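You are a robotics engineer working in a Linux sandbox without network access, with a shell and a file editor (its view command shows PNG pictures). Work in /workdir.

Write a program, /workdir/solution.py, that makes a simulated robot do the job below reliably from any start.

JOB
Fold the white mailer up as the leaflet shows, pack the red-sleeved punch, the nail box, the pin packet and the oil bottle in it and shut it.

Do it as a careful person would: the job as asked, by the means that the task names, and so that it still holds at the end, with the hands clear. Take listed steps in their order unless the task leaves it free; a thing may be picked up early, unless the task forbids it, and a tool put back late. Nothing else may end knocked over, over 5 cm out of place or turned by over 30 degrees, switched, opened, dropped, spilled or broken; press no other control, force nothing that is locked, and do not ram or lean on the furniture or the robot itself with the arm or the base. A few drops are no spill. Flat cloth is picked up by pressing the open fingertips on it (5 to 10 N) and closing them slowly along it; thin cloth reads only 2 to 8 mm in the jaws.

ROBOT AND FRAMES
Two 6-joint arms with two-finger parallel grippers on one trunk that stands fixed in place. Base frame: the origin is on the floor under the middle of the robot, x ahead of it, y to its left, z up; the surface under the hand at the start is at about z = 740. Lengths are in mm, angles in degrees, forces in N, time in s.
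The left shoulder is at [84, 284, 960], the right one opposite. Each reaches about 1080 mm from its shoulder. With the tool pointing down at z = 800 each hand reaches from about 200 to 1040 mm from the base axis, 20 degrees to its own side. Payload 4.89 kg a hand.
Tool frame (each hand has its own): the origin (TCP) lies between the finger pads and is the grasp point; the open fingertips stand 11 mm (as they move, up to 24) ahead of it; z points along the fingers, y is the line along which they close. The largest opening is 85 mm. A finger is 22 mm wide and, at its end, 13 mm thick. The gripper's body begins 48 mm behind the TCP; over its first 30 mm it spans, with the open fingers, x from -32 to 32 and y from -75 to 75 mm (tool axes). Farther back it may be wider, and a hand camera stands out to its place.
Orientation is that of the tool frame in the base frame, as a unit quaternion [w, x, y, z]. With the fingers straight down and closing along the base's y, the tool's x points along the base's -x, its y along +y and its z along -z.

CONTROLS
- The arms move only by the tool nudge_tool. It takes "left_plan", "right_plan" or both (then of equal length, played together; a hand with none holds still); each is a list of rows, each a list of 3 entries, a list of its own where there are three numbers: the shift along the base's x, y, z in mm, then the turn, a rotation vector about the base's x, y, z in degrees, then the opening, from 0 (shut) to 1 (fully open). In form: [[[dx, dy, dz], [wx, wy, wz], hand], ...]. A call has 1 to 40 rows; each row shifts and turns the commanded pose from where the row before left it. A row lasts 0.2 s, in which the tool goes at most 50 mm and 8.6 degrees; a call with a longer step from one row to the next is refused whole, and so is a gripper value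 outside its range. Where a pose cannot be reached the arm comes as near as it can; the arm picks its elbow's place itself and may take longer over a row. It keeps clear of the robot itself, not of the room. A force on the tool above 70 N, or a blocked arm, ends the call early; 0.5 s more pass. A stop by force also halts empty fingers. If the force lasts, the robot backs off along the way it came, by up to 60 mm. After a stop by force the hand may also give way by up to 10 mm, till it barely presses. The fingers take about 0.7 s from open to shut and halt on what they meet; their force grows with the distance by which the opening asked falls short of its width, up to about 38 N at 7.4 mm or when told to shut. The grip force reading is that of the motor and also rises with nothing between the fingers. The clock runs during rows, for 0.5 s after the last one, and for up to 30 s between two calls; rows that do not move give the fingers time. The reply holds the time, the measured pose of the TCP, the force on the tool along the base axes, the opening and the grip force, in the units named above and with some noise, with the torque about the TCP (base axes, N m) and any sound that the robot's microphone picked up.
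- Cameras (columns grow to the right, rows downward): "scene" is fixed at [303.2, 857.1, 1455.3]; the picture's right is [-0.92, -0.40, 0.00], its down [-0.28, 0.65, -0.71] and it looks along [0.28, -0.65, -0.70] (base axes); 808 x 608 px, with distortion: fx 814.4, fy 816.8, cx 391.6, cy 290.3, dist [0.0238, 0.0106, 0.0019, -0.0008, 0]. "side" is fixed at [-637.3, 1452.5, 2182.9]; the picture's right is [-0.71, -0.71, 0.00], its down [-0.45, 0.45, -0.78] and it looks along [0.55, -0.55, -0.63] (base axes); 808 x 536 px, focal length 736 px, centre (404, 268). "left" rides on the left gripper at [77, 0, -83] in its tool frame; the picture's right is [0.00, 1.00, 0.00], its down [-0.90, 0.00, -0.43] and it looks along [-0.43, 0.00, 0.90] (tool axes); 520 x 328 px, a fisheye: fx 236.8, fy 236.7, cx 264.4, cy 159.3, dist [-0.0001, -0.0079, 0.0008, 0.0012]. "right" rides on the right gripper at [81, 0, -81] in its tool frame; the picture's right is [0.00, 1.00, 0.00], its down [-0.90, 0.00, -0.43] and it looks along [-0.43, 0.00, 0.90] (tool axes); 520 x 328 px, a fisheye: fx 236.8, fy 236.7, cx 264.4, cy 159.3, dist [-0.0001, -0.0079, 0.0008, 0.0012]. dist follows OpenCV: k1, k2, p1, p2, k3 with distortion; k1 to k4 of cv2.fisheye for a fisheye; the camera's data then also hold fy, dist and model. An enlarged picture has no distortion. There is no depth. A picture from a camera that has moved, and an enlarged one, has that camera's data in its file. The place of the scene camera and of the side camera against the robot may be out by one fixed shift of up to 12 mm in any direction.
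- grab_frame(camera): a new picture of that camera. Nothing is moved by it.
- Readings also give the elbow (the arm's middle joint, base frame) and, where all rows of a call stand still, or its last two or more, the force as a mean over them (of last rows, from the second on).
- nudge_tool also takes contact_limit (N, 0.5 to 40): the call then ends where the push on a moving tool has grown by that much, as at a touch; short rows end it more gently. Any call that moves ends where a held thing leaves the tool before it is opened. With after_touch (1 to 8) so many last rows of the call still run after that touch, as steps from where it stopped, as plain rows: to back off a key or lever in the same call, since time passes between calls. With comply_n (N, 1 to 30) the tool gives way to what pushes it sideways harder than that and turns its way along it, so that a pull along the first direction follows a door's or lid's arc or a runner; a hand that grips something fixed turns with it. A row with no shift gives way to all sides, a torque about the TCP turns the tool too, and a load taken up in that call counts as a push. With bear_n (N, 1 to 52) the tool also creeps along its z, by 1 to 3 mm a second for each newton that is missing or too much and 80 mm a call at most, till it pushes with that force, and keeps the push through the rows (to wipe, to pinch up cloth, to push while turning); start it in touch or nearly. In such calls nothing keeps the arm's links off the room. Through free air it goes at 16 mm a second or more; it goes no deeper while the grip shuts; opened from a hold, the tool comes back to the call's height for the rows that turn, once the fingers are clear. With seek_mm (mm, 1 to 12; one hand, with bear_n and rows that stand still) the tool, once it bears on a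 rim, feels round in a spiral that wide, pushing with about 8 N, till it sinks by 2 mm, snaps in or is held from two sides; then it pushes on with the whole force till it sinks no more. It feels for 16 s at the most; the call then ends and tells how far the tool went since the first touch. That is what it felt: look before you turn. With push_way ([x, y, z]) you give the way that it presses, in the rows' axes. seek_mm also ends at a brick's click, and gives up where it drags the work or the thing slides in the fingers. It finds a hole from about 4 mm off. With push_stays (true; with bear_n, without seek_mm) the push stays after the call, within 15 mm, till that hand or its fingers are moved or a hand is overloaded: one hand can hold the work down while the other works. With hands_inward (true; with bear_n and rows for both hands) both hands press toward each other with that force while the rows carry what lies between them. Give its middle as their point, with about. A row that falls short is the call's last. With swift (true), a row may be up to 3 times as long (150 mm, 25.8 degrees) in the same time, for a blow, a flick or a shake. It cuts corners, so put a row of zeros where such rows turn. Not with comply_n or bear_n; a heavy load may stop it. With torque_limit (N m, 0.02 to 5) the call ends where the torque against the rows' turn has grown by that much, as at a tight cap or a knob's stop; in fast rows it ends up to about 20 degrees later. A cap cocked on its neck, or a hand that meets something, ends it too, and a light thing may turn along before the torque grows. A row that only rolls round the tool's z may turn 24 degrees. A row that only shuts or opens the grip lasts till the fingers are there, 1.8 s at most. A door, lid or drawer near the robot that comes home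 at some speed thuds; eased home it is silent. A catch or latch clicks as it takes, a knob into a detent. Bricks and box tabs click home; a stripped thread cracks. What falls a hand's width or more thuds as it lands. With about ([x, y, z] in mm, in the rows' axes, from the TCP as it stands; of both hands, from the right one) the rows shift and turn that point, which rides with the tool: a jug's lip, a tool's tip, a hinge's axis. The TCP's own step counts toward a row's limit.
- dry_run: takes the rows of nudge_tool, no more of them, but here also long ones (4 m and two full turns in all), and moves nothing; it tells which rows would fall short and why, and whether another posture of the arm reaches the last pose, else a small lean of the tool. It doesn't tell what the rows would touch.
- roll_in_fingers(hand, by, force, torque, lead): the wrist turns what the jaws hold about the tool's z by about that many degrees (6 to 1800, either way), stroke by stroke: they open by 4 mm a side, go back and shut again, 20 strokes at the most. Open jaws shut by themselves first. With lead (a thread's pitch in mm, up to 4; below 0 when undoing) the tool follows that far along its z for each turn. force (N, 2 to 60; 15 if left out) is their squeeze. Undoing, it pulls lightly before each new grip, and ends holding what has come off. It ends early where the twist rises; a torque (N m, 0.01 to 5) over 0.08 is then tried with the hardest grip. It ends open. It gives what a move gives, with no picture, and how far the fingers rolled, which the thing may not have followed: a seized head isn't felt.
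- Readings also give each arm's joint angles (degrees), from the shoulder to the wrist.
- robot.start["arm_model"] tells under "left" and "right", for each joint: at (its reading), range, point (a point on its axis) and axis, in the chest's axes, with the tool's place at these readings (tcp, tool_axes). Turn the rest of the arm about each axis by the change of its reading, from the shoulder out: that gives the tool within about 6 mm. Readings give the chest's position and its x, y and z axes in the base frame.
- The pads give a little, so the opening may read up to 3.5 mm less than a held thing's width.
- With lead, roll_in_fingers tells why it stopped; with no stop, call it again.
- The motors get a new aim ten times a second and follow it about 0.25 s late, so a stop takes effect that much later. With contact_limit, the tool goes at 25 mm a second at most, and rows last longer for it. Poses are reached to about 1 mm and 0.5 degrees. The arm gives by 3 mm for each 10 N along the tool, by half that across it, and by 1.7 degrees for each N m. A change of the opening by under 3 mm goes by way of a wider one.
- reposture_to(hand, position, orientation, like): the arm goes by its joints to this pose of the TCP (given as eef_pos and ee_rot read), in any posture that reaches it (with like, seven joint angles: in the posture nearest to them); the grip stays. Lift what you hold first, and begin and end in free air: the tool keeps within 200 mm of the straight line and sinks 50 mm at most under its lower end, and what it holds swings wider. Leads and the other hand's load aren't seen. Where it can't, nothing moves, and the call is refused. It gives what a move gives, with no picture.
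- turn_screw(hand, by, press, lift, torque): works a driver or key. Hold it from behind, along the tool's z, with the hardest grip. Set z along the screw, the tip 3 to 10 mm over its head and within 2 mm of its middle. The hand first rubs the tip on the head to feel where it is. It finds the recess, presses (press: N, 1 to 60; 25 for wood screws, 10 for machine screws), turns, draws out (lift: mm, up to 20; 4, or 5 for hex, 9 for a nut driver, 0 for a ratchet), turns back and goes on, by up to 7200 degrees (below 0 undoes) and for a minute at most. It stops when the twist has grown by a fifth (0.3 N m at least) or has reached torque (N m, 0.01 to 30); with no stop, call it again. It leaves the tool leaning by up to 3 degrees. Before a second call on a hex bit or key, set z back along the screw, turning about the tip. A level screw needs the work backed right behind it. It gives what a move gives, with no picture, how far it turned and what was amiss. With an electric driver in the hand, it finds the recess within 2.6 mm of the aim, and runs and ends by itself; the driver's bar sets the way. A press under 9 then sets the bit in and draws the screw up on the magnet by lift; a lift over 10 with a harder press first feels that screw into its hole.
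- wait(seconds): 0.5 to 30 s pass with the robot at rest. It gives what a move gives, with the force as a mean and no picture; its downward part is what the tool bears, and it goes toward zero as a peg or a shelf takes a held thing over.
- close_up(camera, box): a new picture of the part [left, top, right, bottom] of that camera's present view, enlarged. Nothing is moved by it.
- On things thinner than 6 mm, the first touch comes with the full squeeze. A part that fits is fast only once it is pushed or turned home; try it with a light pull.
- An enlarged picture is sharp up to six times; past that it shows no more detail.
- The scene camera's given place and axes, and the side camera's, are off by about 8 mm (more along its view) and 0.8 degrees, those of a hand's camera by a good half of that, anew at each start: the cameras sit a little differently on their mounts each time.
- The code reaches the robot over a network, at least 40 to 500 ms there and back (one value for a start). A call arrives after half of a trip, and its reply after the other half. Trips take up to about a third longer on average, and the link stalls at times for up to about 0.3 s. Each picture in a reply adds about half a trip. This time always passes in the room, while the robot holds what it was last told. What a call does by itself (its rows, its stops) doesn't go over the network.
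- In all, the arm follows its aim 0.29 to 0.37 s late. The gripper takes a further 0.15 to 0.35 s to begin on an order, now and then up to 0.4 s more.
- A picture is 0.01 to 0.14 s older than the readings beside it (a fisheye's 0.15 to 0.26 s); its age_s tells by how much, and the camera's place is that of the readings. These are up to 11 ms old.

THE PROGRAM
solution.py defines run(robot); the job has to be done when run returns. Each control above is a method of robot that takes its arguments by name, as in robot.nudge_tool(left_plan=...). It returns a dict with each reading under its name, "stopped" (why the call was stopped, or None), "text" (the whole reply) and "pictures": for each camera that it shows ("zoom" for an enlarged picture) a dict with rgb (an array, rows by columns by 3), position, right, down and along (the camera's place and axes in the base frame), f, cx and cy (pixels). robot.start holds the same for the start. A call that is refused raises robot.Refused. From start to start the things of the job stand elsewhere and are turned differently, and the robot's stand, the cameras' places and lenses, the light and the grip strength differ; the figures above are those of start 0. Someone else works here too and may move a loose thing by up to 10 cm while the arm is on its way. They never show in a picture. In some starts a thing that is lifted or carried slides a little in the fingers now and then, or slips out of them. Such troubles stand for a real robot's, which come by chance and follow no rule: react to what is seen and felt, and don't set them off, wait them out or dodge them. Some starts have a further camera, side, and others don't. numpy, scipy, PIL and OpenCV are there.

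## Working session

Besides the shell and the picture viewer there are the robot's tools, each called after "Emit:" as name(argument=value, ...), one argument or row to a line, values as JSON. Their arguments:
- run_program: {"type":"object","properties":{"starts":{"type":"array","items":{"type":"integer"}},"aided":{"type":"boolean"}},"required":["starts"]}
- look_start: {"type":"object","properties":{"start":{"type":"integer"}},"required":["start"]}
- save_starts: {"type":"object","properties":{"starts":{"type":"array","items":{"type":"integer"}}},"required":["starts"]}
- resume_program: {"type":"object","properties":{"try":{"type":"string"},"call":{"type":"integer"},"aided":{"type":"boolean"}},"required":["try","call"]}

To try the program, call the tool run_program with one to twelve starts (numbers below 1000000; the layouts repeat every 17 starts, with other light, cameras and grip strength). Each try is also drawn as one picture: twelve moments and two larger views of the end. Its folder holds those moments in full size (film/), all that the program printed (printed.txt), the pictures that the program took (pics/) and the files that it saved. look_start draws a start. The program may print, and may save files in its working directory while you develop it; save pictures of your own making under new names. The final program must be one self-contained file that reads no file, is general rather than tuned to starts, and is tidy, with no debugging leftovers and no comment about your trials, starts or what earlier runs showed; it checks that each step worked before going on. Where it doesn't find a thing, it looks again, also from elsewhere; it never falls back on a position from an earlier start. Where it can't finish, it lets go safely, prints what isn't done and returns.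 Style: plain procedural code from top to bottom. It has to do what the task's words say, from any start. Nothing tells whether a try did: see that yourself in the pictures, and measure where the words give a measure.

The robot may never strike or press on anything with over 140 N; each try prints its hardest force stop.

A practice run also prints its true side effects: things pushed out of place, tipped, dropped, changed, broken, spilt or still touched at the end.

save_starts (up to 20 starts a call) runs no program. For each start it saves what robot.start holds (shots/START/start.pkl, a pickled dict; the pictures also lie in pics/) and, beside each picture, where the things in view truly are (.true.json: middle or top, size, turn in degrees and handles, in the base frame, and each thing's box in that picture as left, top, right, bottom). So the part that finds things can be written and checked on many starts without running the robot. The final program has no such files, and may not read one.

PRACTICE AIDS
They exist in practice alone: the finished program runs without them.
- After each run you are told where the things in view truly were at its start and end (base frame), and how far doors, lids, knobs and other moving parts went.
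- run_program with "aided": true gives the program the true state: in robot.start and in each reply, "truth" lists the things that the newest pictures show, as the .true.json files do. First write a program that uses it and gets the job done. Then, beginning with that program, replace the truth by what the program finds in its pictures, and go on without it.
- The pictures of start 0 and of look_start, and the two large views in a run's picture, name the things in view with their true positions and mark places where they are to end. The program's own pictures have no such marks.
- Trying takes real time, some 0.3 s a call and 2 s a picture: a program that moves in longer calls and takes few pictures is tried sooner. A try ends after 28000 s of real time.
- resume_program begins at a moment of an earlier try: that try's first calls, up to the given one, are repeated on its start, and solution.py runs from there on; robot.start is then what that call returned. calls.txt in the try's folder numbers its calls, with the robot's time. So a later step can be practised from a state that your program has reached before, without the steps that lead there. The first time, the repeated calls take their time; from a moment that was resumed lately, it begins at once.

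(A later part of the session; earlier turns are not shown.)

Emit:
run_program(
  starts=[10,15,27,32,18,24],
  aided=true,
)

```text
start 10: the program ran to its end; ended at 252 s after 109 calls; force stops 0; side effects: none; picture: runs/084_start10/film.png
truly, at the start (base frame, mm): white mailer middle [650.0, -16.0, 743.0], turned -44.0 degrees; red-sleeved punch middle [500.0, -309.0, 762.0], turned 8.0 degrees; white mailer inside top [653.0, -13.0, 745.0], turned -44.0 degrees; nail box middle [463.0, 291.0, 751.0], turned 98.0 degrees; pin packet middle [528.0, 397.0, 749.0], turned -179.0 degrees; oil bottle middle [644.0, 333.0, 749.0], turned -32.0 degrees; white mailer right front ear middle [682.0, -171.0, 745.0], turned to -0.0 degrees (shut 90.0, open 0.0); white mailer right wall top middle [774.0, -137.0, 744.0], turned to -0.5 degrees (shut 90.0, open 0.0); white mailer right inner wall middle [798.0, -160.0, 743.0], turned to -0.1 degrees (shut 90.0, open 0.0); white mailer right outer wall middle [750.0, -113.0, 744.0], turned to -1.5 degrees (shut 90.0, open 0.0); white mailer front wall middle [588.0, -80.0, 743.0], turned to 0.1 degrees (shut 90.0, open 0.0); punch rest middle [500.0, -308.0, 745.0], turned 8.0 degrees; white mailer right back ear middle [805.0, -44.0, 745.0], turned to -0.3 degrees (shut 90.0, open 0.0); leaflet middle [844.0, 379.0, 873.0], turned -91.0 degrees; white mailer left lid wing middle [689.0, 195.0, 742.0], turned to -0.0 degrees (shut 90.0, open 0.0); white mailer back wall middle [713.0, 48.0, 743.0], turned to 0.2 degrees (shut 90.0, open 0.0)
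truly, at the end (base frame, mm): white mailer middle [660.0, -63.0, 742.0], turned -22.0 degrees; red-sleeved punch middle [500.0, -309.0, 762.0], turned 8.0 degrees; white mailer inside top [661.0, -59.0, 743.0], turned -22.0 degrees; nail box middle [463.0, 291.0, 751.0], turned 98.0 degrees; pin packet middle [528.0, 397.0, 749.0], turned -179.0 degrees; oil bottle middle [644.0, 333.0, 749.0], turned -32.0 degrees; punch rest middle [500.0, -308.0, 745.0], turned 8.0 degrees; white mailer left front ear middle [505.0, -95.0, 742.0], turned to 1.0 degrees (shut 90.0, open 0.0); white mailer left lid wing middle [616.0, 148.0, 742.0], turned to -0.0 degrees (shut 90.0, open 0.0); white mailer front wall middle [626.0, -145.0, 742.0], turned to 0.5 degrees (shut 90.0, open 0.0); white mailer left back ear middle [572.0, 69.0, 742.0], turned to 0.9 degrees (shut 90.0, open 0.0); white mailer left inner wall middle [469.0, 15.0, 742.0], turned to 0.2 degrees (shut 90.0, open 0.0); white mailer left outer wall middle [531.0, -10.0, 742.0], turned to 0.0 degrees (shut 90.0, open 0.0); white mailer left wall top middle [500.0, 3.0, 742.0], turned to 0.1 degrees (shut 90.0, open 0.0); white mailer right front ear middle [748.0, -193.0, 745.0], turned to 7.9 degrees (shut 90.0, open 0.0)
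truly, parts that move: white mailer right front ear turns from 90 (shut) to 0 (open) degrees: -0 at the start, -0 to -0 on the way, -0 at the end; white mailer right wall top turns from 90 (shut) to 0 (open) degrees: -0.5 at the start, -0.5 to -0.5 on the way, -0.5 at the end; white mailer right inner wall turns from 90 (shut) to 0 (open) degrees: -0.1 at the start, -0.1 to -0.1 on the way, -0.1 at the end; white mailer right outer wall turns from 90 (shut) to 0 (open) degrees: -1.5 at the start, -1.5 to -1.5 on the way, -1.5 at the end; white mailer front wall turns from 90 (shut) to 0 (open) degrees: 0.1 at the start, 0.1 to 0.1 on the way, 0.1 at the end; white mailer right back ear turns from 90 (shut) to 0 (open) degrees: -0.3 at the start, -0.3 to -0.3 on the way, -0.3 at the end; white mailer left lid wing turns from 90 (shut) to 0 (open) degrees: -0 at the start, -0 to -0 on the way, -0 at the end; white mailer back wall turns from 90 (shut) to 0 (open) degrees: 0.2 at the start, 0.2 to 0.2 on the way, 0.2 at the end
Stopped because enough. Not done: folding the mailer, packing the punch, packing the nail box, packing the pin packet, packing the oil bottle, shutting the lid.

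start 15: the program ran to its end; ended at 317 s after 120 calls; force stops 0; side effects: none; picture: runs/084_start15/film.png
truly, at the start (base frame, mm): white mailer middle [673.0, -43.0, 743.0], turned -116.0 degrees; red-sleeved punch middle [755.0, -332.0, 762.0], turned 172.0 degrees; white mailer inside top [676.0, -45.0, 745.0], turned -116.0 degrees; nail box middle [452.0, 122.0, 751.0], turned -111.0 degrees; pin packet middle [527.0, 29.0, 749.0], turned 101.0 degrees; oil bottle middle [641.0, 225.0, 749.0], turned 2.0 degrees; leaflet middle [861.0, 334.0, 873.0], turned -89.0 degrees; white mailer right inner wall middle [581.0, -228.0, 743.0], turned to -0.0 degrees (shut 90.0, open 0.0); white mailer left inner wall middle [764.0, 142.0, 744.0], turned to 0.9 degrees (shut 90.0, open 0.0); white mailer right wall top middle [596.0, -198.0, 743.0], turned to -0.1 degrees (shut 90.0, open 0.0); white mailer left wall top middle [750.0, 112.0, 743.0], turned to -0.0 degrees (shut 90.0, open 0.0); white mailer left front ear middle [652.0, 114.0, 742.0], turned to 0.3 degrees (shut 90.0, open 0.0); white mailer right outer wall middle [611.0, -168.0, 743.0], turned to -0.0 degrees (shut 90.0, open 0.0); white mailer left outer wall middle [734.0, 82.0, 743.0], turned to -0.0 degrees (shut 90.0, open 0.0); white mailer right back ear middle [693.0, -200.0, 745.0], turned to -0.0 degrees (shut 90.0, open 0.0); white mailer right front ear middle [536.0, -121.0, 742.0], turned to 0.1 degrees (shut 90.0, open 0.0)
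truly, at the end (base frame, mm): white mailer middle [699.0, -114.0, 743.0], turned -103.0 degrees; red-sleeved punch middle [755.0, -342.0, 765.0], turned -179.0 degrees; white mailer inside top [703.0, -115.0, 745.0], turned -103.0 degrees; nail box middle [452.0, 122.0, 751.0], turned -111.0 degrees; pin packet middle [520.0, 28.0, 749.0], turned 91.0 degrees; oil bottle middle [641.0, 225.0, 749.0], turned 2.0 degrees; white mailer right front ear middle [584.0, -222.0, 746.0], turned to 1.1 degrees (shut 90.0, open 0.0); white mailer front wall middle [612.0, -94.0, 743.0], turned to 1.0 degrees (shut 90.0, open 0.0); white mailer right outer wall middle [668.0, -249.0, 747.0], turned to 3.1 degrees (shut 90.0, open 0.0); white mailer right wall top middle [660.0, -282.0, 749.0], turned to 1.0 degrees (shut 90.0, open 0.0); white mailer right inner wall middle [653.0, -314.0, 752.0], turned to 0.7 degrees (shut 90.0, open 0.0); white mailer left front ear middle [642.0, 34.0, 742.0], turned to 0.7 degrees (shut 90.0, open 0.0)
truly, parts that move: white mailer right inner wall turns from 90 (shut) to 0 (open) degrees: -0 at the start, -0 to -0 on the way, -0 at the end; white mailer left inner wall turns from 90 (shut) to 0 (open) degrees: 0.9 at the start, 0.9 to 0.9 on the way, 0.9 at the end; white mailer right wall top turns from 90 (shut) to 0 (open) degrees: -0.1 at the start, -0.1 to -0.1 on the way, -0.1 at the end; white mailer left wall top turns from 90 (shut) to 0 (open) degrees: -0 at the start, -0 to -0 on the way, -0 at the end; white mailer left front ear turns from 90 (shut) to 0 (open) degrees: 0.3 at the start, 0.3 to 0.3 on the way, 0.3 at the end; white mailer right outer wall turns from 90 (shut) to 0 (open) degrees: -0 at the start, -0 to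 -0 on the way, -0 at the end; white mailer left outer wall turns from 90 (shut) to 0 (open) degrees: -0 at the start, -0 to -0 on the way, -0 at the end; white mailer right back ear turns from 90 (shut) to 0 (open) degrees: -0 at the start, -0 to -0 on the way, -0 at the end
Stopped because enough. Not done: folding the mailer, packing the punch, packing the nail box, packing the pin packet, packing the oil bottle, shutting the lid.

start 27: the program ran to its end; ended at 272 s after 116 calls; force stops 0; side effects: none; picture: runs/084_start27/film.png
truly, at the start (base frame, mm): white mailer middle [650.0, -16.0, 743.0], turned -44.0 degrees; red-sleeved punch middle [500.0, -309.0, 762.0], turned 8.0 degrees; white mailer inside top [653.0, -13.0, 745.0], turned -44.0 degrees; nail box middle [463.0, 291.0, 751.0], turned 98.0 degrees; pin packet middle [528.0, 397.0, 749.0], turned -179.0 degrees; oil bottle middle [644.0, 333.0, 749.0], turned -32.0 degrees; leaflet middle [844.0, 379.0, 873.0], turned -91.0 degrees; white mailer front wall middle [588.0, -80.0, 743.0], turned to 0.1 degrees (shut 90.0, open 0.0); white mailer right front ear middle [682.0, -171.0, 745.0], turned to -0.0 degrees (shut 90.0, open 0.0); white mailer left lid wing middle [689.0, 195.0, 742.0], turned to -0.0 degrees (shut 90.0, open 0.0); white mailer left front ear middle [495.0, 12.0, 742.0], turned to 0.9 degrees (shut 90.0, open 0.0); punch rest middle [500.0, -308.0, 745.0], turned 8.0 degrees; white mailer right outer wall middle [749.0, -113.0, 744.0], turned to -1.5 degrees (shut 90.0, open 0.0); white mailer left back ear middle [618.0, 139.0, 742.0], turned to 0.7 degrees (shut 90.0, open 0.0); white mailer left outer wall middle [550.0, 81.0, 742.0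], turned to 0.8 degrees (shut 90.0, open 0.0); white mailer right wall top middle [774.0, -137.0, 744.0], turned to -0.5 degrees (shut 90.0, open 0.0)
truly, at the end (base frame, mm): white mailer middle [620.0, -97.0, 742.0], turned -24.0 degrees; red-sleeved punch middle [500.0, -309.0, 762.0], turned 8.0 degrees; white mailer inside top [621.0, -93.0, 743.0], turned -24.0 degrees; nail box middle [463.0, 291.0, 751.0], turned 98.0 degrees; pin packet middle [528.0, 397.0, 749.0], turned -179.0 degrees; oil bottle middle [644.0, 333.0, 749.0], turned -32.0 degrees; white mailer left front ear middle [464.0, -123.0, 742.0], turned to 0.8 degrees (shut 90.0, open 0.0); white mailer front wall middle [583.0, -178.0, 742.0], turned to 1.1 degrees (shut 90.0, open 0.0); punch rest middle [500.0, -308.0, 745.0], turned 8.0 degrees; white mailer left lid wing middle [585.0, 115.0, 742.0], turned to 0.6 degrees (shut 90.0, open 0.0); white mailer left outer wall middle [493.0, -40.0, 742.0], turned to 0.2 degrees (shut 90.0, open 0.0); white mailer left back ear middle [537.0, 38.0, 742.0], turned to 0.0 degrees (shut 90.0, open 0.0); white mailer left wall top middle [462.0, -25.0, 742.0], turned to 0.8 degrees (shut 90.0, open 0.0); white mailer left inner wall middle [432.0, -12.0, 743.0], turned to 0.9 degrees (shut 90.0, open 0.0); white mailer right front ear middle [703.0, -232.0, 742.0], turned to 1.0 degrees (shut 90.0, open 0.0); white mailer tuck flap middle [728.0, 141.0, 742.0], turned to 1.0 degrees (shut 90.0, open 0.0)
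truly, parts that move: white mailer front wall turns from 90 (shut) to 0 (open) degrees: 0.1 at the start, 0.1 to 0.1 on the way, 0.1 at the end; white mailer right front ear turns from 90 (shut) to 0 (open) degrees: -0 at the start, -0 to -0 on the way, -0 at the end; white mailer left lid wing turns from 90 (shut) to 0 (open) degrees: -0 at the start, -0 to -0 on the way, -0 at the end; white mailer left front ear turns from 90 (shut) to 0 (open) degrees: 0.9 at the start, 0.9 to 0.9 on the way, 0.9 at the end; white mailer right outer wall turns from 90 (shut) to 0 (open) degrees: -1.5 at the start, -1.5 to -1.5 on the way, -1.5 at the end; white mailer left back ear turns from 90 (shut) to 0 (open) degrees: 0.7 at the start, 0.7 to 0.7 on the way, 0.7 at the end; white mailer left outer wall turns from 90 (shut) to 0 (open) degrees: 0.8 at the start, 0.8 to 0.8 on the way, 0.8 at the end; white mailer right wall top turns from 90 (shut) to 0 (open) degrees: -0.5 at the start, -0.5 to -0.5 on the way, -0.5 at the end
Stopped because enough. Not done: folding the mailer, packing the punch, packing the nail box, packing the pin packet, packing the oil bottle, shutting the lid.

start 32: the program ran to its end; ended at 403 s after 152 calls; force stops 1, the hardest at 72 N; side effects: none; picture: runs/084_start32/film.png
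truly, at the start (base frame, mm): white mailer middle [673.0, -43.0, 743.0], turned -116.0 degrees; red-sleeved punch middle [755.0, -332.0, 762.0], turned 172.0 degrees; white mailer inside top [676.0, -45.0, 745.0], turned -116.0 degrees; nail box middle [452.0, 122.0, 751.0], turned -111.0 degrees; pin packet middle [527.0, 29.0, 749.0], turned 101.0 degrees; oil bottle middle [641.0, 225.0, 749.0], turned 1.0 degrees; leaflet middle [861.0, 334.0, 873.0], turned -89.0 degrees; white mailer right inner wall middle [581.0, -228.0, 743.0], turned to -0.0 degrees (shut 90.0, open 0.0); white mailer right wall top middle [596.0, -198.0, 743.0], turned to -0.1 degrees (shut 90.0, open 0.0); white mailer right front ear middle [535.0, -122.0, 742.0], turned to 0.1 degrees (shut 90.0, open 0.0); white mailer right outer wall middle [611.0, -168.0, 743.0], turned to -0.0 degrees (shut 90.0, open 0.0); white mailer left inner wall middle [764.0, 141.0, 744.0], turned to 0.8 degrees (shut 90.0, open 0.0); white mailer right back ear middle [693.0, -200.0, 745.0], turned to -0.0 degrees (shut 90.0, open 0.0); white mailer left front ear middle [652.0, 113.0, 742.0], turned to 0.3 degrees (shut 90.0, open 0.0); white mailer left wall top middle [750.0, 112.0, 743.0], turned to -0.0 degrees (shut 90.0, open 0.0); white mailer front wall middle [593.0, -4.0, 742.0], turned to 1.5 degrees (shut 90.0, open 0.0)
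truly, at the end (base frame, mm): white mailer middle [704.0, -102.0, 748.0], turned -110.0 degrees; red-sleeved punch middle [770.0, -363.0, 762.0], turned 177.0 degrees; white mailer inside top [707.0, -104.0, 749.0], turned -110.0 degrees; nail box middle [452.0, 122.0, 751.0], turned -111.0 degrees; pin packet middle [505.0, 25.0, 749.0], turned 88.0 degrees; oil bottle middle [587.0, 241.0, 749.0], turned 8.0 degrees; white mailer right front ear middle [576.0, -196.0, 743.0], turned to 0.3 degrees (shut 90.0, open 0.0); white mailer right outer wall middle [657.0, -233.0, 747.0], turned to -0.9 degrees (shut 90.0, open 0.0); white mailer right wall top middle [645.0, -265.0, 747.0], turned to -0.2 degrees (shut 90.0, open 0.0); white mailer right inner wall middle [634.0, -296.0, 746.0], turned to 0.1 degrees (shut 90.0, open 0.0); white mailer front wall middle [620.0, -72.0, 742.0], turned to 2.3 degrees (shut 90.0, open 0.0); white mailer left front ear middle [665.0, 51.0, 743.0], turned to 0.9 degrees (shut 90.0, open 0.0); white mailer right back ear middle [742.0, -255.0, 758.0], turned to 0.7 degrees (shut 90.0, open 0.0)
truly, parts that move: white mailer right inner wall turns from 90 (shut) to 0 (open) degrees: -0 at the start, -0 to -0 on the way, -0 at the end; white mailer right wall top turns from 90 (shut) to 0 (open) degrees: -0.1 at the start, -0.1 to -0.1 on the way, -0.1 at the end; white mailer right front ear turns from 90 (shut) to 0 (open) degrees: 0.1 at the start, 0.1 to 0.1 on the way, 0.1 at the end; white mailer right outer wall turns from 90 (shut) to 0 (open) degrees: -0 at the start, -0 to -0 on the way, -0 at the end; white mailer left inner wall turns from 90 (shut) to 0 (open) degrees: 0.8 at the start, 0.8 to 0.8 on the way,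 0.8 at the end; white mailer right back ear turns from 90 (shut) to 0 (open) degrees: -0 at the start, -0 to -0 on the way, -0 at the end; white mailer left front ear turns from 90 (shut) to 0 (open) degrees: 0.3 at the start, 0.3 to 0.3 on the way, 0.3 at the end; white mailer left wall top turns from 90 (shut) to 0 (open) degrees: -0 at the start, -0 to -0 on the way, -0 at the end
slide_blank_off: stopped in row 13 (right hand): the force on the tool passed its limit at 72 N (the readings are from after the stop); the commanded pose is now the measured one
Stopped because enough. Not done: folding the mailer, packing the punch, packing the nail box, packing the pin packet, packing the oil bottle, shutting the lid.

start 18: the program ran to its end; ended at 216 s after 91 calls; force stops 0; side effects: none; picture: runs/084_start18/film.png
truly, at the start (base frame, mm): white mailer middle [603.0, 94.0, 746.0], turned -121.0 degrees; red-sleeved punch middle [618.0, -274.0, 762.0], turned -29.0 degrees; white mailer inside top [606.0, 92.0, 748.0], turned -121.0 degrees; nail box middle [431.0, 204.0, 751.0], turned 145.0 degrees; pin packet middle [575.0, 490.0, 749.0], turned -137.0 degrees; oil bottle middle [489.0, 351.0, 749.0], turned 92.0 degrees; leaflet middle [780.0, 513.0, 873.0], turned -92.0 degrees; white mailer right back ear middle [611.0, -64.0, 750.0], turned to -0.0 degrees (shut 90.0, open 0.0); white mailer right outer wall middle [531.0, -26.0, 746.0], turned to -0.6 degrees (shut 90.0, open 0.0); white mailer right wall top middle [514.0, -55.0, 746.0], turned to 0.2 degrees (shut 90.0, open 0.0); white mailer right inner wall middle [497.0, -83.0, 746.0], turned to 0.3 degrees (shut 90.0, open 0.0); white mailer right front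 ear middle [460.0, 26.0, 742.0], turned to 0.5 degrees (shut 90.0, open 0.0); white mailer right lid wing middle [694.0, -100.0, 750.0], turned to -0.0 degrees (shut 90.0, open 0.0); white mailer back wall middle [679.0, 48.0, 750.0], turned to -2.7 degrees (shut 90.0, open 0.0); white mailer left inner wall middle [708.0, 271.0, 746.0], turned to 1.6 degrees (shut 90.0, open 0.0); white mailer left front ear middle [594.0, 252.0, 742.0], turned to 0.3 degrees (shut 90.0, open 0.0)
truly, at the end (base frame, mm): white mailer middle [597.0, 7.0, 742.0], turned -125.0 degrees; red-sleeved punch middle [618.0, -274.0, 762.0], turned -29.0 degrees; white mailer inside top [600.0, 5.0, 743.0], turned -125.0 degrees; nail box middle [406.0, 215.0, 751.0], turned 147.0 degrees; pin packet middle [566.0, 489.0, 749.0], turned -134.0 degrees; oil bottle middle [489.0, 351.0, 749.0], turned 92.0 degrees; white mailer right inner wall middle [480.0, -162.0, 742.0], turned to 0.1 degrees (shut 90.0, open 0.0); white mailer right wall top middle [499.0, -135.0, 742.0], turned to -0.0 degrees (shut 90.0, open 0.0); white mailer left front ear middle [599.0, 165.0, 742.0], turned to 0.6 degrees (shut 90.0, open 0.0); white mailer right outer wall middle [518.0, -107.0, 742.0], turned to -0.1 degrees (shut 90.0, open 0.0); white mailer right back ear middle [595.0, -151.0, 742.0], turned to 0.6 degrees (shut 90.0, open 0.0); white mailer front wall middle [523.0, 58.0, 742.0], turned to 1.0 degrees (shut 90.0, open 0.0); punch rest middle [619.0, -273.0, 745.0], turned -29.0 degrees; white mailer right front ear middle [450.0, -50.0, 742.0], turned to 0.6 degrees (shut 90.0, open 0.0); white mailer right lid wing middle [676.0, -192.0, 742.0], turned to 0.7 degrees (shut 90.0, open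 0.0); white mailer left outer wall middle [676.0, 122.0, 742.0], turned to 0.4 degrees (shut 90.0, open 0.0)
truly, parts that move: white mailer right back ear turns from 90 (shut) to 0 (open) degrees: -0 at the start, -0 to -0 on the way, -0 at the end; white mailer right outer wall turns from 90 (shut) to 0 (open) degrees: -0.6 at the start, -0.6 to -0.6 on the way, -0.6 at the end; white mailer right wall top turns from 90 (shut) to 0 (open) degrees: 0.2 at the start, 0.2 to 0.2 on the way, 0.2 at the end; white mailer right inner wall turns from 90 (shut) to 0 (open) degrees: 0.3 at the start, 0.3 to 0.3 on the way, 0.3 at the end; white mailer right front ear turns from 90 (shut) to 0 (open) degrees: 0.5 at the start, 0.5 to 0.5 on the way, 0.5 at the end; white mailer right lid wing turns from 90 (shut) to 0 (open) degrees: -0 at the start, -0 to -0 on the way, -0 at the end; white mailer back wall turns from 90 (shut) to 0 (open) degrees: -2.7 at the start, -2.7 to -2.7 on the way, -2.7 at the end; white mailer left inner wall turns from 90 (shut) to 0 (open) degrees: 1.6 at the start, 1.6 to 1.6 on the way, 1.6 at the end
Stopped because enough. Not done: folding the mailer, packing the punch, packing the nail box, packing the pin packet, packing the oil bottle, shutting the lid.

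start 24: the program ran to its end; ended at 231 s after 108 calls; force stops 0; side effects: none; picture: runs/084_start24/film.png
truly, at the start (base frame, mm): white mailer middle [716.0, -136.0, 750.0], turned -27.0 degrees; red-sleeved punch middle [681.0, -409.0, 762.0], turned -45.0 degrees; white mailer inside top [717.0, -132.0, 751.0], turned -27.0 degrees; nail box middle [522.0, 158.0, 751.0], turned 0.0 degrees; pin packet middle [633.0, 157.0, 749.0], turned -138.0 degrees; oil bottle middle [448.0, 82.0, 749.0], turned 87.0 degrees; leaflet middle [861.0, 358.0, 873.0], turned -89.0 degrees; white mailer left lid wing middle [689.0, 77.0, 742.0], turned to 3.5 degrees (shut 90.0, open 0.0); white mailer front wall middle [676.0, -216.0, 750.0], turned to 0.0 degrees (shut 90.0, open 0.0); white mailer right front ear middle [793.0, -273.0, 759.0], turned to -0.0 degrees (shut 90.0, open 0.0); punch rest middle [682.0, -408.0, 745.0], turned -45.0 degrees; white mailer left back ear middle [638.0, 2.0, 742.0], turned to 3.1 degrees (shut 90.0, open 0.0); white mailer tuck flap middle [833.0, 98.0, 749.0], turned to 2.7 degrees (shut 90.0, open 0.0); white mailer lid middle [796.0, 23.0, 749.0], turned to -0.2 degrees (shut 90.0, open 0.0); white mailer left front ear middle [559.0, -156.0, 742.0], turned to 2.7 degrees (shut 90.0, open 0.0); white mailer right outer wall middle [840.0, -198.0, 758.0], turned to -1.3 degrees (shut 90.0, open 0.0)
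truly, at the end (base frame, mm): white mailer middle [703.0, -184.0, 742.0], turned -24.0 degrees; red-sleeved punch middle [681.0, -409.0, 762.0], turned -45.0 degrees; white mailer inside top [705.0, -180.0, 743.0], turned -24.0 degrees; nail box middle [522.0, 158.0, 751.0], turned 0.0 degrees; pin packet middle [633.0, 157.0, 749.0], turned -138.0 degrees; oil bottle middle [448.0, 82.0, 749.0], turned 87.0 degrees; white mailer left front ear middle [548.0, -212.0, 742.0], turned to 1.1 degrees (shut 90.0, open 0.0); white mailer left inner wall middle [514.0, -101.0, 743.0], turned to 0.8 degrees (shut 90.0, open 0.0); white mailer left wall top middle [544.0, -115.0, 742.0], turned to 0.8 degrees (shut 90.0, open 0.0); white mailer left outer wall middle [575.0, -128.0, 742.0], turned to 0.4 degrees (shut 90.0, open 0.0); white mailer front wall middle [667.0, -265.0, 742.0], turned to 0.2 degrees (shut 90.0, open 0.0); white mailer left back ear middle [618.0, -50.0, 742.0], turned to 1.1 degrees (shut 90.0, open 0.0); white mailer left lid wing middle [664.0, 28.0, 742.0], turned to 1.2 degrees (shut 90.0, open 0.0)
truly, parts that move: white mailer left lid wing turns from 90 (shut) to 0 (open) degrees: 3.5 at the start, 3.5 to 3.5 on the way, 3.5 at the end; white mailer front wall turns from 90 (shut) to 0 (open) degrees: 0 at the start, 0 to 0 on the way, 0 at the end; white mailer right front ear turns from 90 (shut) to 0 (open) degrees: -0 at the start, -0 to -0 on the way, -0 at the end; white mailer left back ear turns from 90 (shut) to 0 (open) degrees: 3.1 at the start, 3.1 to 3.1 on the way, 3.1 at the end; white mailer tuck flap turns from 90 (shut) to 0 (open) degrees: 2.7 at the start, 2.7 to 2.7 on the way, 2.7 at the end; white mailer lid turns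 from 90 (shut) to 0 (open) degrees: -0.2 at the start, -0.2 to -0.2 on the way, -0.2 at the end; white mailer left front ear turns from 90 (shut) to 0 (open) degrees: 2.7 at the start, 2.7 to 2.7 on the way, 2.7 at the end; white mailer right outer wall turns from 90 (shut) to 0 (open) degrees: -1.3 at the start, -1.3 to -1.3 on the way, -1.3 at the end
slide_blank_off: the right hand missed the slots
Stopped because enough. Not done: folding the mailer, packing the punch, packing the nail box, packing the pin packet, packing the oil bottle, shutting the lid.
```

```bash
cd /workdir && for s in 10 27 15 32 18 24; do echo == $s; grep -v ' R \|things\|calibrate' runs/084_start$s/log.txt | cut -c1-150 | head -22; done
```

```text
== 10
0 0s find at 648,-18 -44.3 err 0.5,-2.8,7.5 -0.3  [0.99 2.5]
0 0s leaflet 741,179 -2.3 s0.51 pinched 35 true 744,171 -1.0
6 24s    * strip_blank:1515 row 7 (left hand): the force on the tool changed by as much as was as
39 95s find at 711,28 -21.9 err -2.9,-5.1,16.2 0.1 tu=0/6 ro=0/16 [0.92 2.8]
39 95s leaflet 711,284 -6.8 s0.70 pinched 0 true 715,262 -5.0
73 176s find at 660,-49 -20.7 err -2.1,0.4,-1.6 0.3 rfe=0/8 ro=0/18 [0.95 0.7]
73 176s leaflet 699,287 -6.8 s0.76 pinched 0 true 715,262 -5.0
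101 228s leaflet 693,290 -7.5 s0.73 pinched 0 true 715,262 -5.0
107 250s leaflet 741,188 -1.5 s0.81 pinched 40 true 741,186 -1.0
109 250s PRINT Stopped because enough. Not done: folding the mailer, packing the punch, packing the nail box, packing the pin packet, packing the oil 
== 27
0 0s find at 646,-13 -44.5 err -5.3,-0.6,3.0 -0.5  [0.99 2.6]
3 9s leaflet 747,188 -0.8 s0.68 pinched 30 true 744,171 -1.0
9 30s    * strip_blank:1515 row 7 (left hand): the force on the tool changed by as much as was as
55 143s find at 711,-40 -24.4 err -5.9,-0.2,5.5 -0.4  [0.95 2.8]
55 143s leaflet 726,251 7.5 s0.89 pinched 0 true 721,252 6.0
80 204s find at 619,-97 -24.5 err -0.6,-0.6,1.0 -0.5 ro=0/14 [0.95 0.7]
80 204s leaflet 720,242 6.8 s1.00 pinched 0 true 721,252 6.0
108 251s leaflet 717,248 6.0 s1.00 pinched 0 true 721,252 6.0
114 271s leaflet 744,182 0.0 s0.97 pinched 0 true 745,190 -1.0
116 271s PRINT Stopped because enough. Not done: folding the mailer, packing the punch, packing the nail box, packing the pin packet, packing the oil 
== 15
0 0s find at 676,-46 -116.2 err 1.5,4.1,-1.2 -0.2  [0.98 2.4]
0 0s leaflet 771,116 0.8 s0.84 pinched 60 true 768,122 1.0
6 24s    * strip_blank:1515 row 6 (left hand): the force on the tool changed by as much as was as
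93 264s find at 698,-95 -100.6 err 2.7,2.0,2.3 0.4  [0.97 2.8]
93 264s leaflet 747,167 10.5 s1.00 pinched 0 true 748,176 10.0
112 296s leaflet 744,176 9.7 s1.00 pinched 0 true 748,176 10.0
118 316s leaflet 768,113 0.8 s0.95 pinched 20 true 765,113 1.0
120 316s PRINT Stopped because enough. Not done: folding the mailer, packing the punch, packing the nail box, packing the pin packet, packing the oil 
== 32
0 0s find at 669,-44 -116.4 err 2.5,-3.2,2.9 -0.4  [0.99 2.5]
0 0s leaflet 765,122 0.8 s0.86 pinched 55 true 768,122 1.0
67 197s find at 698,-6 -83.8 err 0.9,-5.8,4.9 0.2  [0.95 2.8]
67 197s leaflet 657,227 -6.8 s0.70 pinched 5 true 658,224 -7.0
88 252s    * move_blank:1453  the left forearm leant on something, up to 7 N
89 256s    * let_go:286  the left forearm leant on something, up to 7 N
92 261s find at 651,-96 -85.3 err -1.5,0.7,2.4 -0.3 ba=0/6 [0.91 0.7]
92 261s leaflet 606,134 -9.7 s0.78 pinched 0 true 610,133 -9.0
113 312s    * move_blank:1453 row 13 (right hand): the force on the tool passed its limit at 72 N (
113 312s PRINT slide_blank_off: stopped in row 13 (right hand): the force on the tool passed its limit at 72 N (the readings are from after the stop);
115 314s    * withdraw:300 row 1 (right hand): the force on the tool changed by as much as was a
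119 324s find at 702,-96 -84.3 err -0.2,-1.5,0.7 -0.3  [0.97 0.8]
119 324s leaflet 654,134 -9.7 s0.84 pinched 0 true 658,134 -9.0
138 359s leaflet 654,131 -9.0 s0.84 pinched 5 true 658,134 -9.0
144 381s leaflet 744,131 -5.2 s0.78 pinched 0 true 761,126 -3.0
150 402s leaflet 756,125 -0.8 s0.84 pinched 0 true 764,123 0.0
152 402s PRINT Stopped because enough. Not done: folding the mailer, packing the punch, packing the nail box, packing the pin packet, packing the oil 
== 18
0 0s find at 597,94 -120.5 err 2.8,-5.5,10.9 0.5  [0.96 2.5]
0 0s leaflet 672,308 -1.5 s0.76 pinched 10 true 676,306 -2.0
5 24s    * strip_blank:1513 row 2 (left hand): the force on the tool changed by as much as was as
7 29s    * strip_blank:1513 row 1 (left hand): the force on the tool changed by as much as was as
9 33s    * strip_blank:1513 row 1 (left hand): the force on the tool changed by as much as was as
10 34s    * strip_blank:1515 row 3 (left hand): the force on the tool changed by as much as was as
39 85s find at 531,100 -124.3 err 6.0,-6.6,10.0 0.7  [1.00 2.7]
39 85s leaflet 624,335 2.3 s0.73 pinched 0 true 627,331 1.0
64 153s find at 597,7 -124.6 err -0.1,-0.6,0.8 0.4  [1.00 0.7]
64 153s leaflet 624,329 0.8 s0.76 pinched 0 true 627,331 1.0
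83 192s leaflet 627,323 2.3 s0.78 pinched 0 true 627,331 1.0
89 214s leaflet 672,311 0.0 s0.73 pinched 0 true 671,313 -1.0
91 214s PRINT Stopped because enough. Not done: folding the mailer, packing the punch, packing the nail box, packing the pin packet, packing the oil b
== 24
0 0s find at 717,-137 -26.5 err 0.9,-0.5,7.6 0.5  [0.98 2.5]
0 0s leaflet 771,146 1.5 s0.86 pinched 10 true 768,146 1.0
6 24s    * strip_blank:1515 row 8 (left hand): the force on the tool changed by as much as was as
25 52s find at 754,-92 -19.4 err -2.6,-0.6,6.7 0.6  [0.99 2.9]
25 52s leaflet 747,176 3.7 s0.76 pinched 0 true 751,176 4.0
40 81s   spot oil bottle NONE
48 103s PRINT slide_blank_off: the right hand missed the slots
53 114s find at 758,-89 -23.5 err -1.8,-0.8,-4.6 -0.5  [1.00 0.8]
53 114s leaflet 744,170 3.7 s0.76 pinched 0 true 751,176 4.0
68 141s   spot oil bottle NONE
81 178s find at 701,-183 -23.4 err -2.2,0.1,1.7 0.6  [1.00 0.7]
81 178s leaflet 747,173 3.7 s1.00 pinched 0 true 751,176 4.0
100 210s leaflet 747,176 3.7 s1.00 pinched 0 true 751,176 4.0
106 230s leaflet 765,143 0.8 s1.00 pinched 0 true 771,145 1.0
108 230s PRINT Stopped because enough. Not done: folding the mailer, packing the punch, packing the nail box, packing the pin packet, packing the oil 
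```

```bash
cd /workdir && for s in 15 32; do echo == $s; grep ' R ' runs/084_start$s/log.txt | cut -c1-140 | awk '{a[NR]=$0} END{for(i=1;i<=NR;i++) if(i<7||i>NR-7||i%5==0) print a[i]}'; done
```

```text
== 15
1 10s R 810,49,815 1,0,0 64.3 L 643,253,908 -0,1,0 M 675,-40,743 -116.0 left:767,144,744 lid:834,-119,744
2 15s R 809,157,816 1,0,0 3.7 L 643,253,908 -0,0,0 M 675,-40,743 -116.0 left:767,145,744 lid:834,-118,744 leaf:865,336,873
3 18s R 760,155,840 0,0,-3 3.3 L 643,253,908 -0,0,-0 M 645,-53,759 -113.0 left:724,137,770 lid:808,-122,771 leaf:807,340,890
4 19s R 760,155,840 -1,-0,-2 3.3 L 685,238,812 2,0,-0 M 646,-53,760 -113.0 left:725,137,770 lid:809,-122,771 leaf:807,340,890
5 22s R 760,155,840 0,0,-3 3.3 L 702,234,770 -1,-1,0 M 646,-53,760 -112.0 left:725,137,771 lid:810,-122,772 leaf:807,341,891
6 24s R 761,155,840 -0,1,-1 3.3 L 708,235,769 -0,0,0 M 647,-53,760 -112.0 left:726,137,770 lid:810,-122,772 leaf:807,340,891
10 29s R 762,157,840 0,1,-2 3.3 L 705,211,769 1,-0,-0 M 650,-53,759 -112.0 left:727,138,770 lid:813,-120,770 leaf:807,342,890
15 35s R 763,154,842 0,-13,-2 3.3 L 708,189,770 2,15,3 M 660,-59,760 -110.0 left:730,134,772 lid:826,-120,770 leaf:804,341,890
20 51s R 765,161,843 -2,-21,-2 4.2 L 709,188,771 4,21,4 M 690,-64,763 -103.0 left:735,136,774 lid:863,-104,778 leaf:802,347,889
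25 66s R 762,168,843 -12,-22,2 4.1 L 707,186,769 2,25,-1 M 702,-66,763 -100.0 left:737,137,774 lid:876,-97,779 leaf:801,350,888
30 82s R 763,173,844 -15,-22,4 4.1 L 708,185,770 4,25,-2 M 702,-67,763 -100.0 left:737,136,775 lid:876,-98,780 leaf:802,350,888
35 98s R 764,174,844 -12,-28,6 4.1 L 708,183,770 5,27,0 M 701,-69,763 -100.0 left:738,133,775 lid:875,-101,780 leaf:803,352,888
40 113s R 763,179,845 -13,-26,5 4.1 L 708,183,770 6,26,0 M 701,-69,763 -100.0 left:738,133,775 lid:875,-101,780 leaf:803,355,888
45 129s R 764,180,845 -12,-28,6 4.1 L 708,180,770 10,24,-3 M 701,-71,764 -100.0 left:739,132,776 lid:875,-104,781 leaf:802,357,888
50 144s R 765,184,846 -13,-29,4 4.1 L 708,180,770 5,28,-0 M 701,-71,764 -100.0 left:739,131,776 lid:875,-104,782 leaf:803,360,888
55 160s R 764,186,846 -12,-29,6 4.1 L 708,180,769 5,27,-2 M 702,-73,764 -100.0 left:739,129,777 lid:875,-106,782 leaf:801,363,888
60 175s R 764,188,846 -9,-27,6 4.1 L 708,177,770 5,26,-0 M 702,-74,765 -101.0 left:740,128,777 lid:875,-108,783 leaf:802,365,888
65 191s R 766,192,845 -12,-28,6 4.1 L 710,176,770 8,26,-2 M 702,-75,765 -101.0 left:740,127,777 lid:875,-110,785 leaf:801,368,888
70 206s R 765,195,845 -6,-26,4 4.1 L 708,175,770 3,27,1 M 702,-77,765 -101.0 left:741,124,778 lid:875,-112,785 leaf:800,372,888
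75 222s R 765,200,846 -11,-25,4 4.5 L 709,173,770 5,25,-1 M 701,-79,766 -101.0 left:742,122,778 lid:874,-115,781 leaf:800,377,888
80 237s R 765,203,845 -10,-24,6 4.9 L 708,172,770 5,26,-2 M 700,-80,766 -101.0 left:742,121,778 lid:873,-117,778 leaf:796,380,888
82 244s R 764,204,845 -8,-29,-0 5.2 L 708,172,770 2,30,5 M 700,-80,766 -101.0 left:741,121,778 lid:874,-116,780 leaf:796,381,888
83 247s R 764,204,845 -10,-28,2 5.2 L 708,172,770 3,28,4 M 701,-80,766 -101.0 left:741,121,778 lid:874,-116,780 leaf:795,381,888
84 250s R 764,213,842 1,0,2 5.2 L 706,162,770 0,0,-0 M 697,-92,742 -101.0 left:736,111,742 lid:872,-124,742 leaf:793,390,887
85 251s R 762,222,842 0,-2,2 5.2 L 706,162,770 0,-0,0 M 697,-92,742 -101.0 left:736,111,742 lid:872,-124,742 leaf:794,400,887
86 253s R 761,222,842 0,-1,1 5.2 L 642,274,907 -0,0,-1 M 697,-92,742 -101.0 left:736,111,742 lid:872,-124,742 leaf:794,400,887
87 255s R 784,222,818 -3,0,3 7.7 L 641,274,908 -0,0,-0 M 697,-92,742 -101.0 left:736,111,742 lid:872,-124,742 leaf:806,399,874
88 260s R 816,108,970 0,1,1 30.5 L 642,274,907 0,-0,0 M 697,-92,742 -101.0 left:736,111,742 lid:872,-124,742 leaf:807,400,873
== 32
1 11s R 803,58,816 0,-0,0 64.6 L 642,256,908 -0,0,0 M 676,-41,743 -116.0 left:767,144,744 lid:835,-120,744 leaf:866,335,873
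2 16s R 804,160,814 1,0,-0 3.3 L 642,256,908 -0,-0,-0 M 673,-40,744 -116.0 left:764,145,744 lid:832,-118,745 leaf:861,336,874
3 19s R 762,161,841 0,-0,-3 3.3 L 642,256,908 -0,-0,-0 M 638,-42,756 -115.0 left:724,145,771 lid:799,-117,763 leaf:813,337,904
4 20s R 762,161,841 -1,1,-4 3.3 L 686,242,811 1,-1,0 M 638,-42,757 -115.0 left:724,144,771 lid:799,-117,763 leaf:814,337,904
5 23s R 762,161,842 -0,-0,-3 3.3 L 701,238,769 -1,0,-0 M 639,-42,757 -115.0 left:725,144,771 lid:799,-117,763 leaf:813,337,903
6 26s R 762,162,843 1,-1,-2 3.3 L 712,235,771 -1,1,-1 M 639,-43,757 -115.0 left:726,144,772 lid:800,-118,765 leaf:814,337,903
10 32s R 763,160,841 2,-1,-1 3.3 L 713,211,771 -3,1,-1 M 643,-45,757 -115.0 left:728,142,770 lid:804,-119,766 leaf:813,337,901
15 40s R 764,159,842 4,-13,0 2.7 L 714,190,771 -2,14,-0 M 663,-58,762 -110.0 left:733,135,775 lid:829,-119,775 leaf:805,343,892
20 56s R 766,165,844 2,-24,2 3.2 L 713,188,773 -0,23,1 M 693,-63,764 -103.0 left:738,138,777 lid:865,-102,775 leaf:802,350,892
25 73s R 764,167,842 -2,-28,1 3.2 L 712,189,773 -7,29,2 M 700,-63,764 -101.0 left:739,138,777 lid:874,-97,775 leaf:803,353,890
30 90s R 764,170,842 -4,-26,1 3.2 L 712,190,773 -8,30,0 M 700,-63,765 -101.0 left:740,138,777 lid:874,-98,776 leaf:803,355,890
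35 106s R 763,174,844 -2,-24,4 3.2 L 713,186,771 0,22,-1 M 701,-66,766 -101.0 left:741,136,779 lid:874,-101,782 leaf:803,357,891
40 123s R 763,182,844 -2,-21,3 3.2 L 713,182,772 0,19,1 M 702,-70,767 -101.0 left:742,131,780 lid:875,-106,789 leaf:801,364,891
45 140s R 762,192,843 -3,-18,1 3.7 L 714,176,772 1,18,1 M 703,-75,767 -101.0 left:741,127,780 lid:875,-110,790 leaf:801,372,890
50 156s R 764,201,844 -5,-22,7 3.7 L 714,173,773 4,22,-2 M 710,-79,770 -99.0 left:744,124,782 lid:880,-111,809 leaf:802,380,890
55 173s R 766,209,847 4,-17,0 3.7 L 713,170,770 -7,21,1 M 799,-59,840 -81.0 left:760,139,799 lid:923,-9,954 leaf:799,389,897
56 176s R 766,215,847 4,-17,5 4.1 L 711,167,770 -8,15,-2 M 823,-44,857 -75.0 left:764,145,802 lid:931,26,977 leaf:796,394,899
57 179s R 765,218,846 2,-17,12 4.1 L 711,165,768 -1,12,-10 M 842,-27,873 -69.0 left:766,151,805 lid:935,61,992 leaf:796,397,899
58 181s R 765,219,847 1,-14,14 4.1 L 711,164,769 -1,10,-10 M 852,-16,881 -66.0 left:767,156,806 lid:937,82,998 leaf:795,400,899
59 182s R 765,234,846 9,1,3 5.1 L 711,159,770 -9,0,-3 M 859,6,888 -65.0 left:769,171,806 lid:937,111,1006 leaf:791,414,901
60 185s R 762,234,841 -1,1,-3 3.6 L 642,285,908 -0,-1,-1 M 844,-7,866 -67.0 left:763,171,801 lid:935,81,986 leaf:799,414,897
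61 187s R 783,235,820 -4,-3,10 3.9 L 642,285,909 -0,-0,-0 M 846,-18,822 -72.0 left:782,171,771 lid:942,50,947 leaf:819,411,883
62 192s R 812,119,969 0,-0,-0 30.3 L 642,285,908 -0,0,-0 M 704,-4,743 -84.0 left:682,201,744 lid:879,15,760 leaf:779,421,873
```

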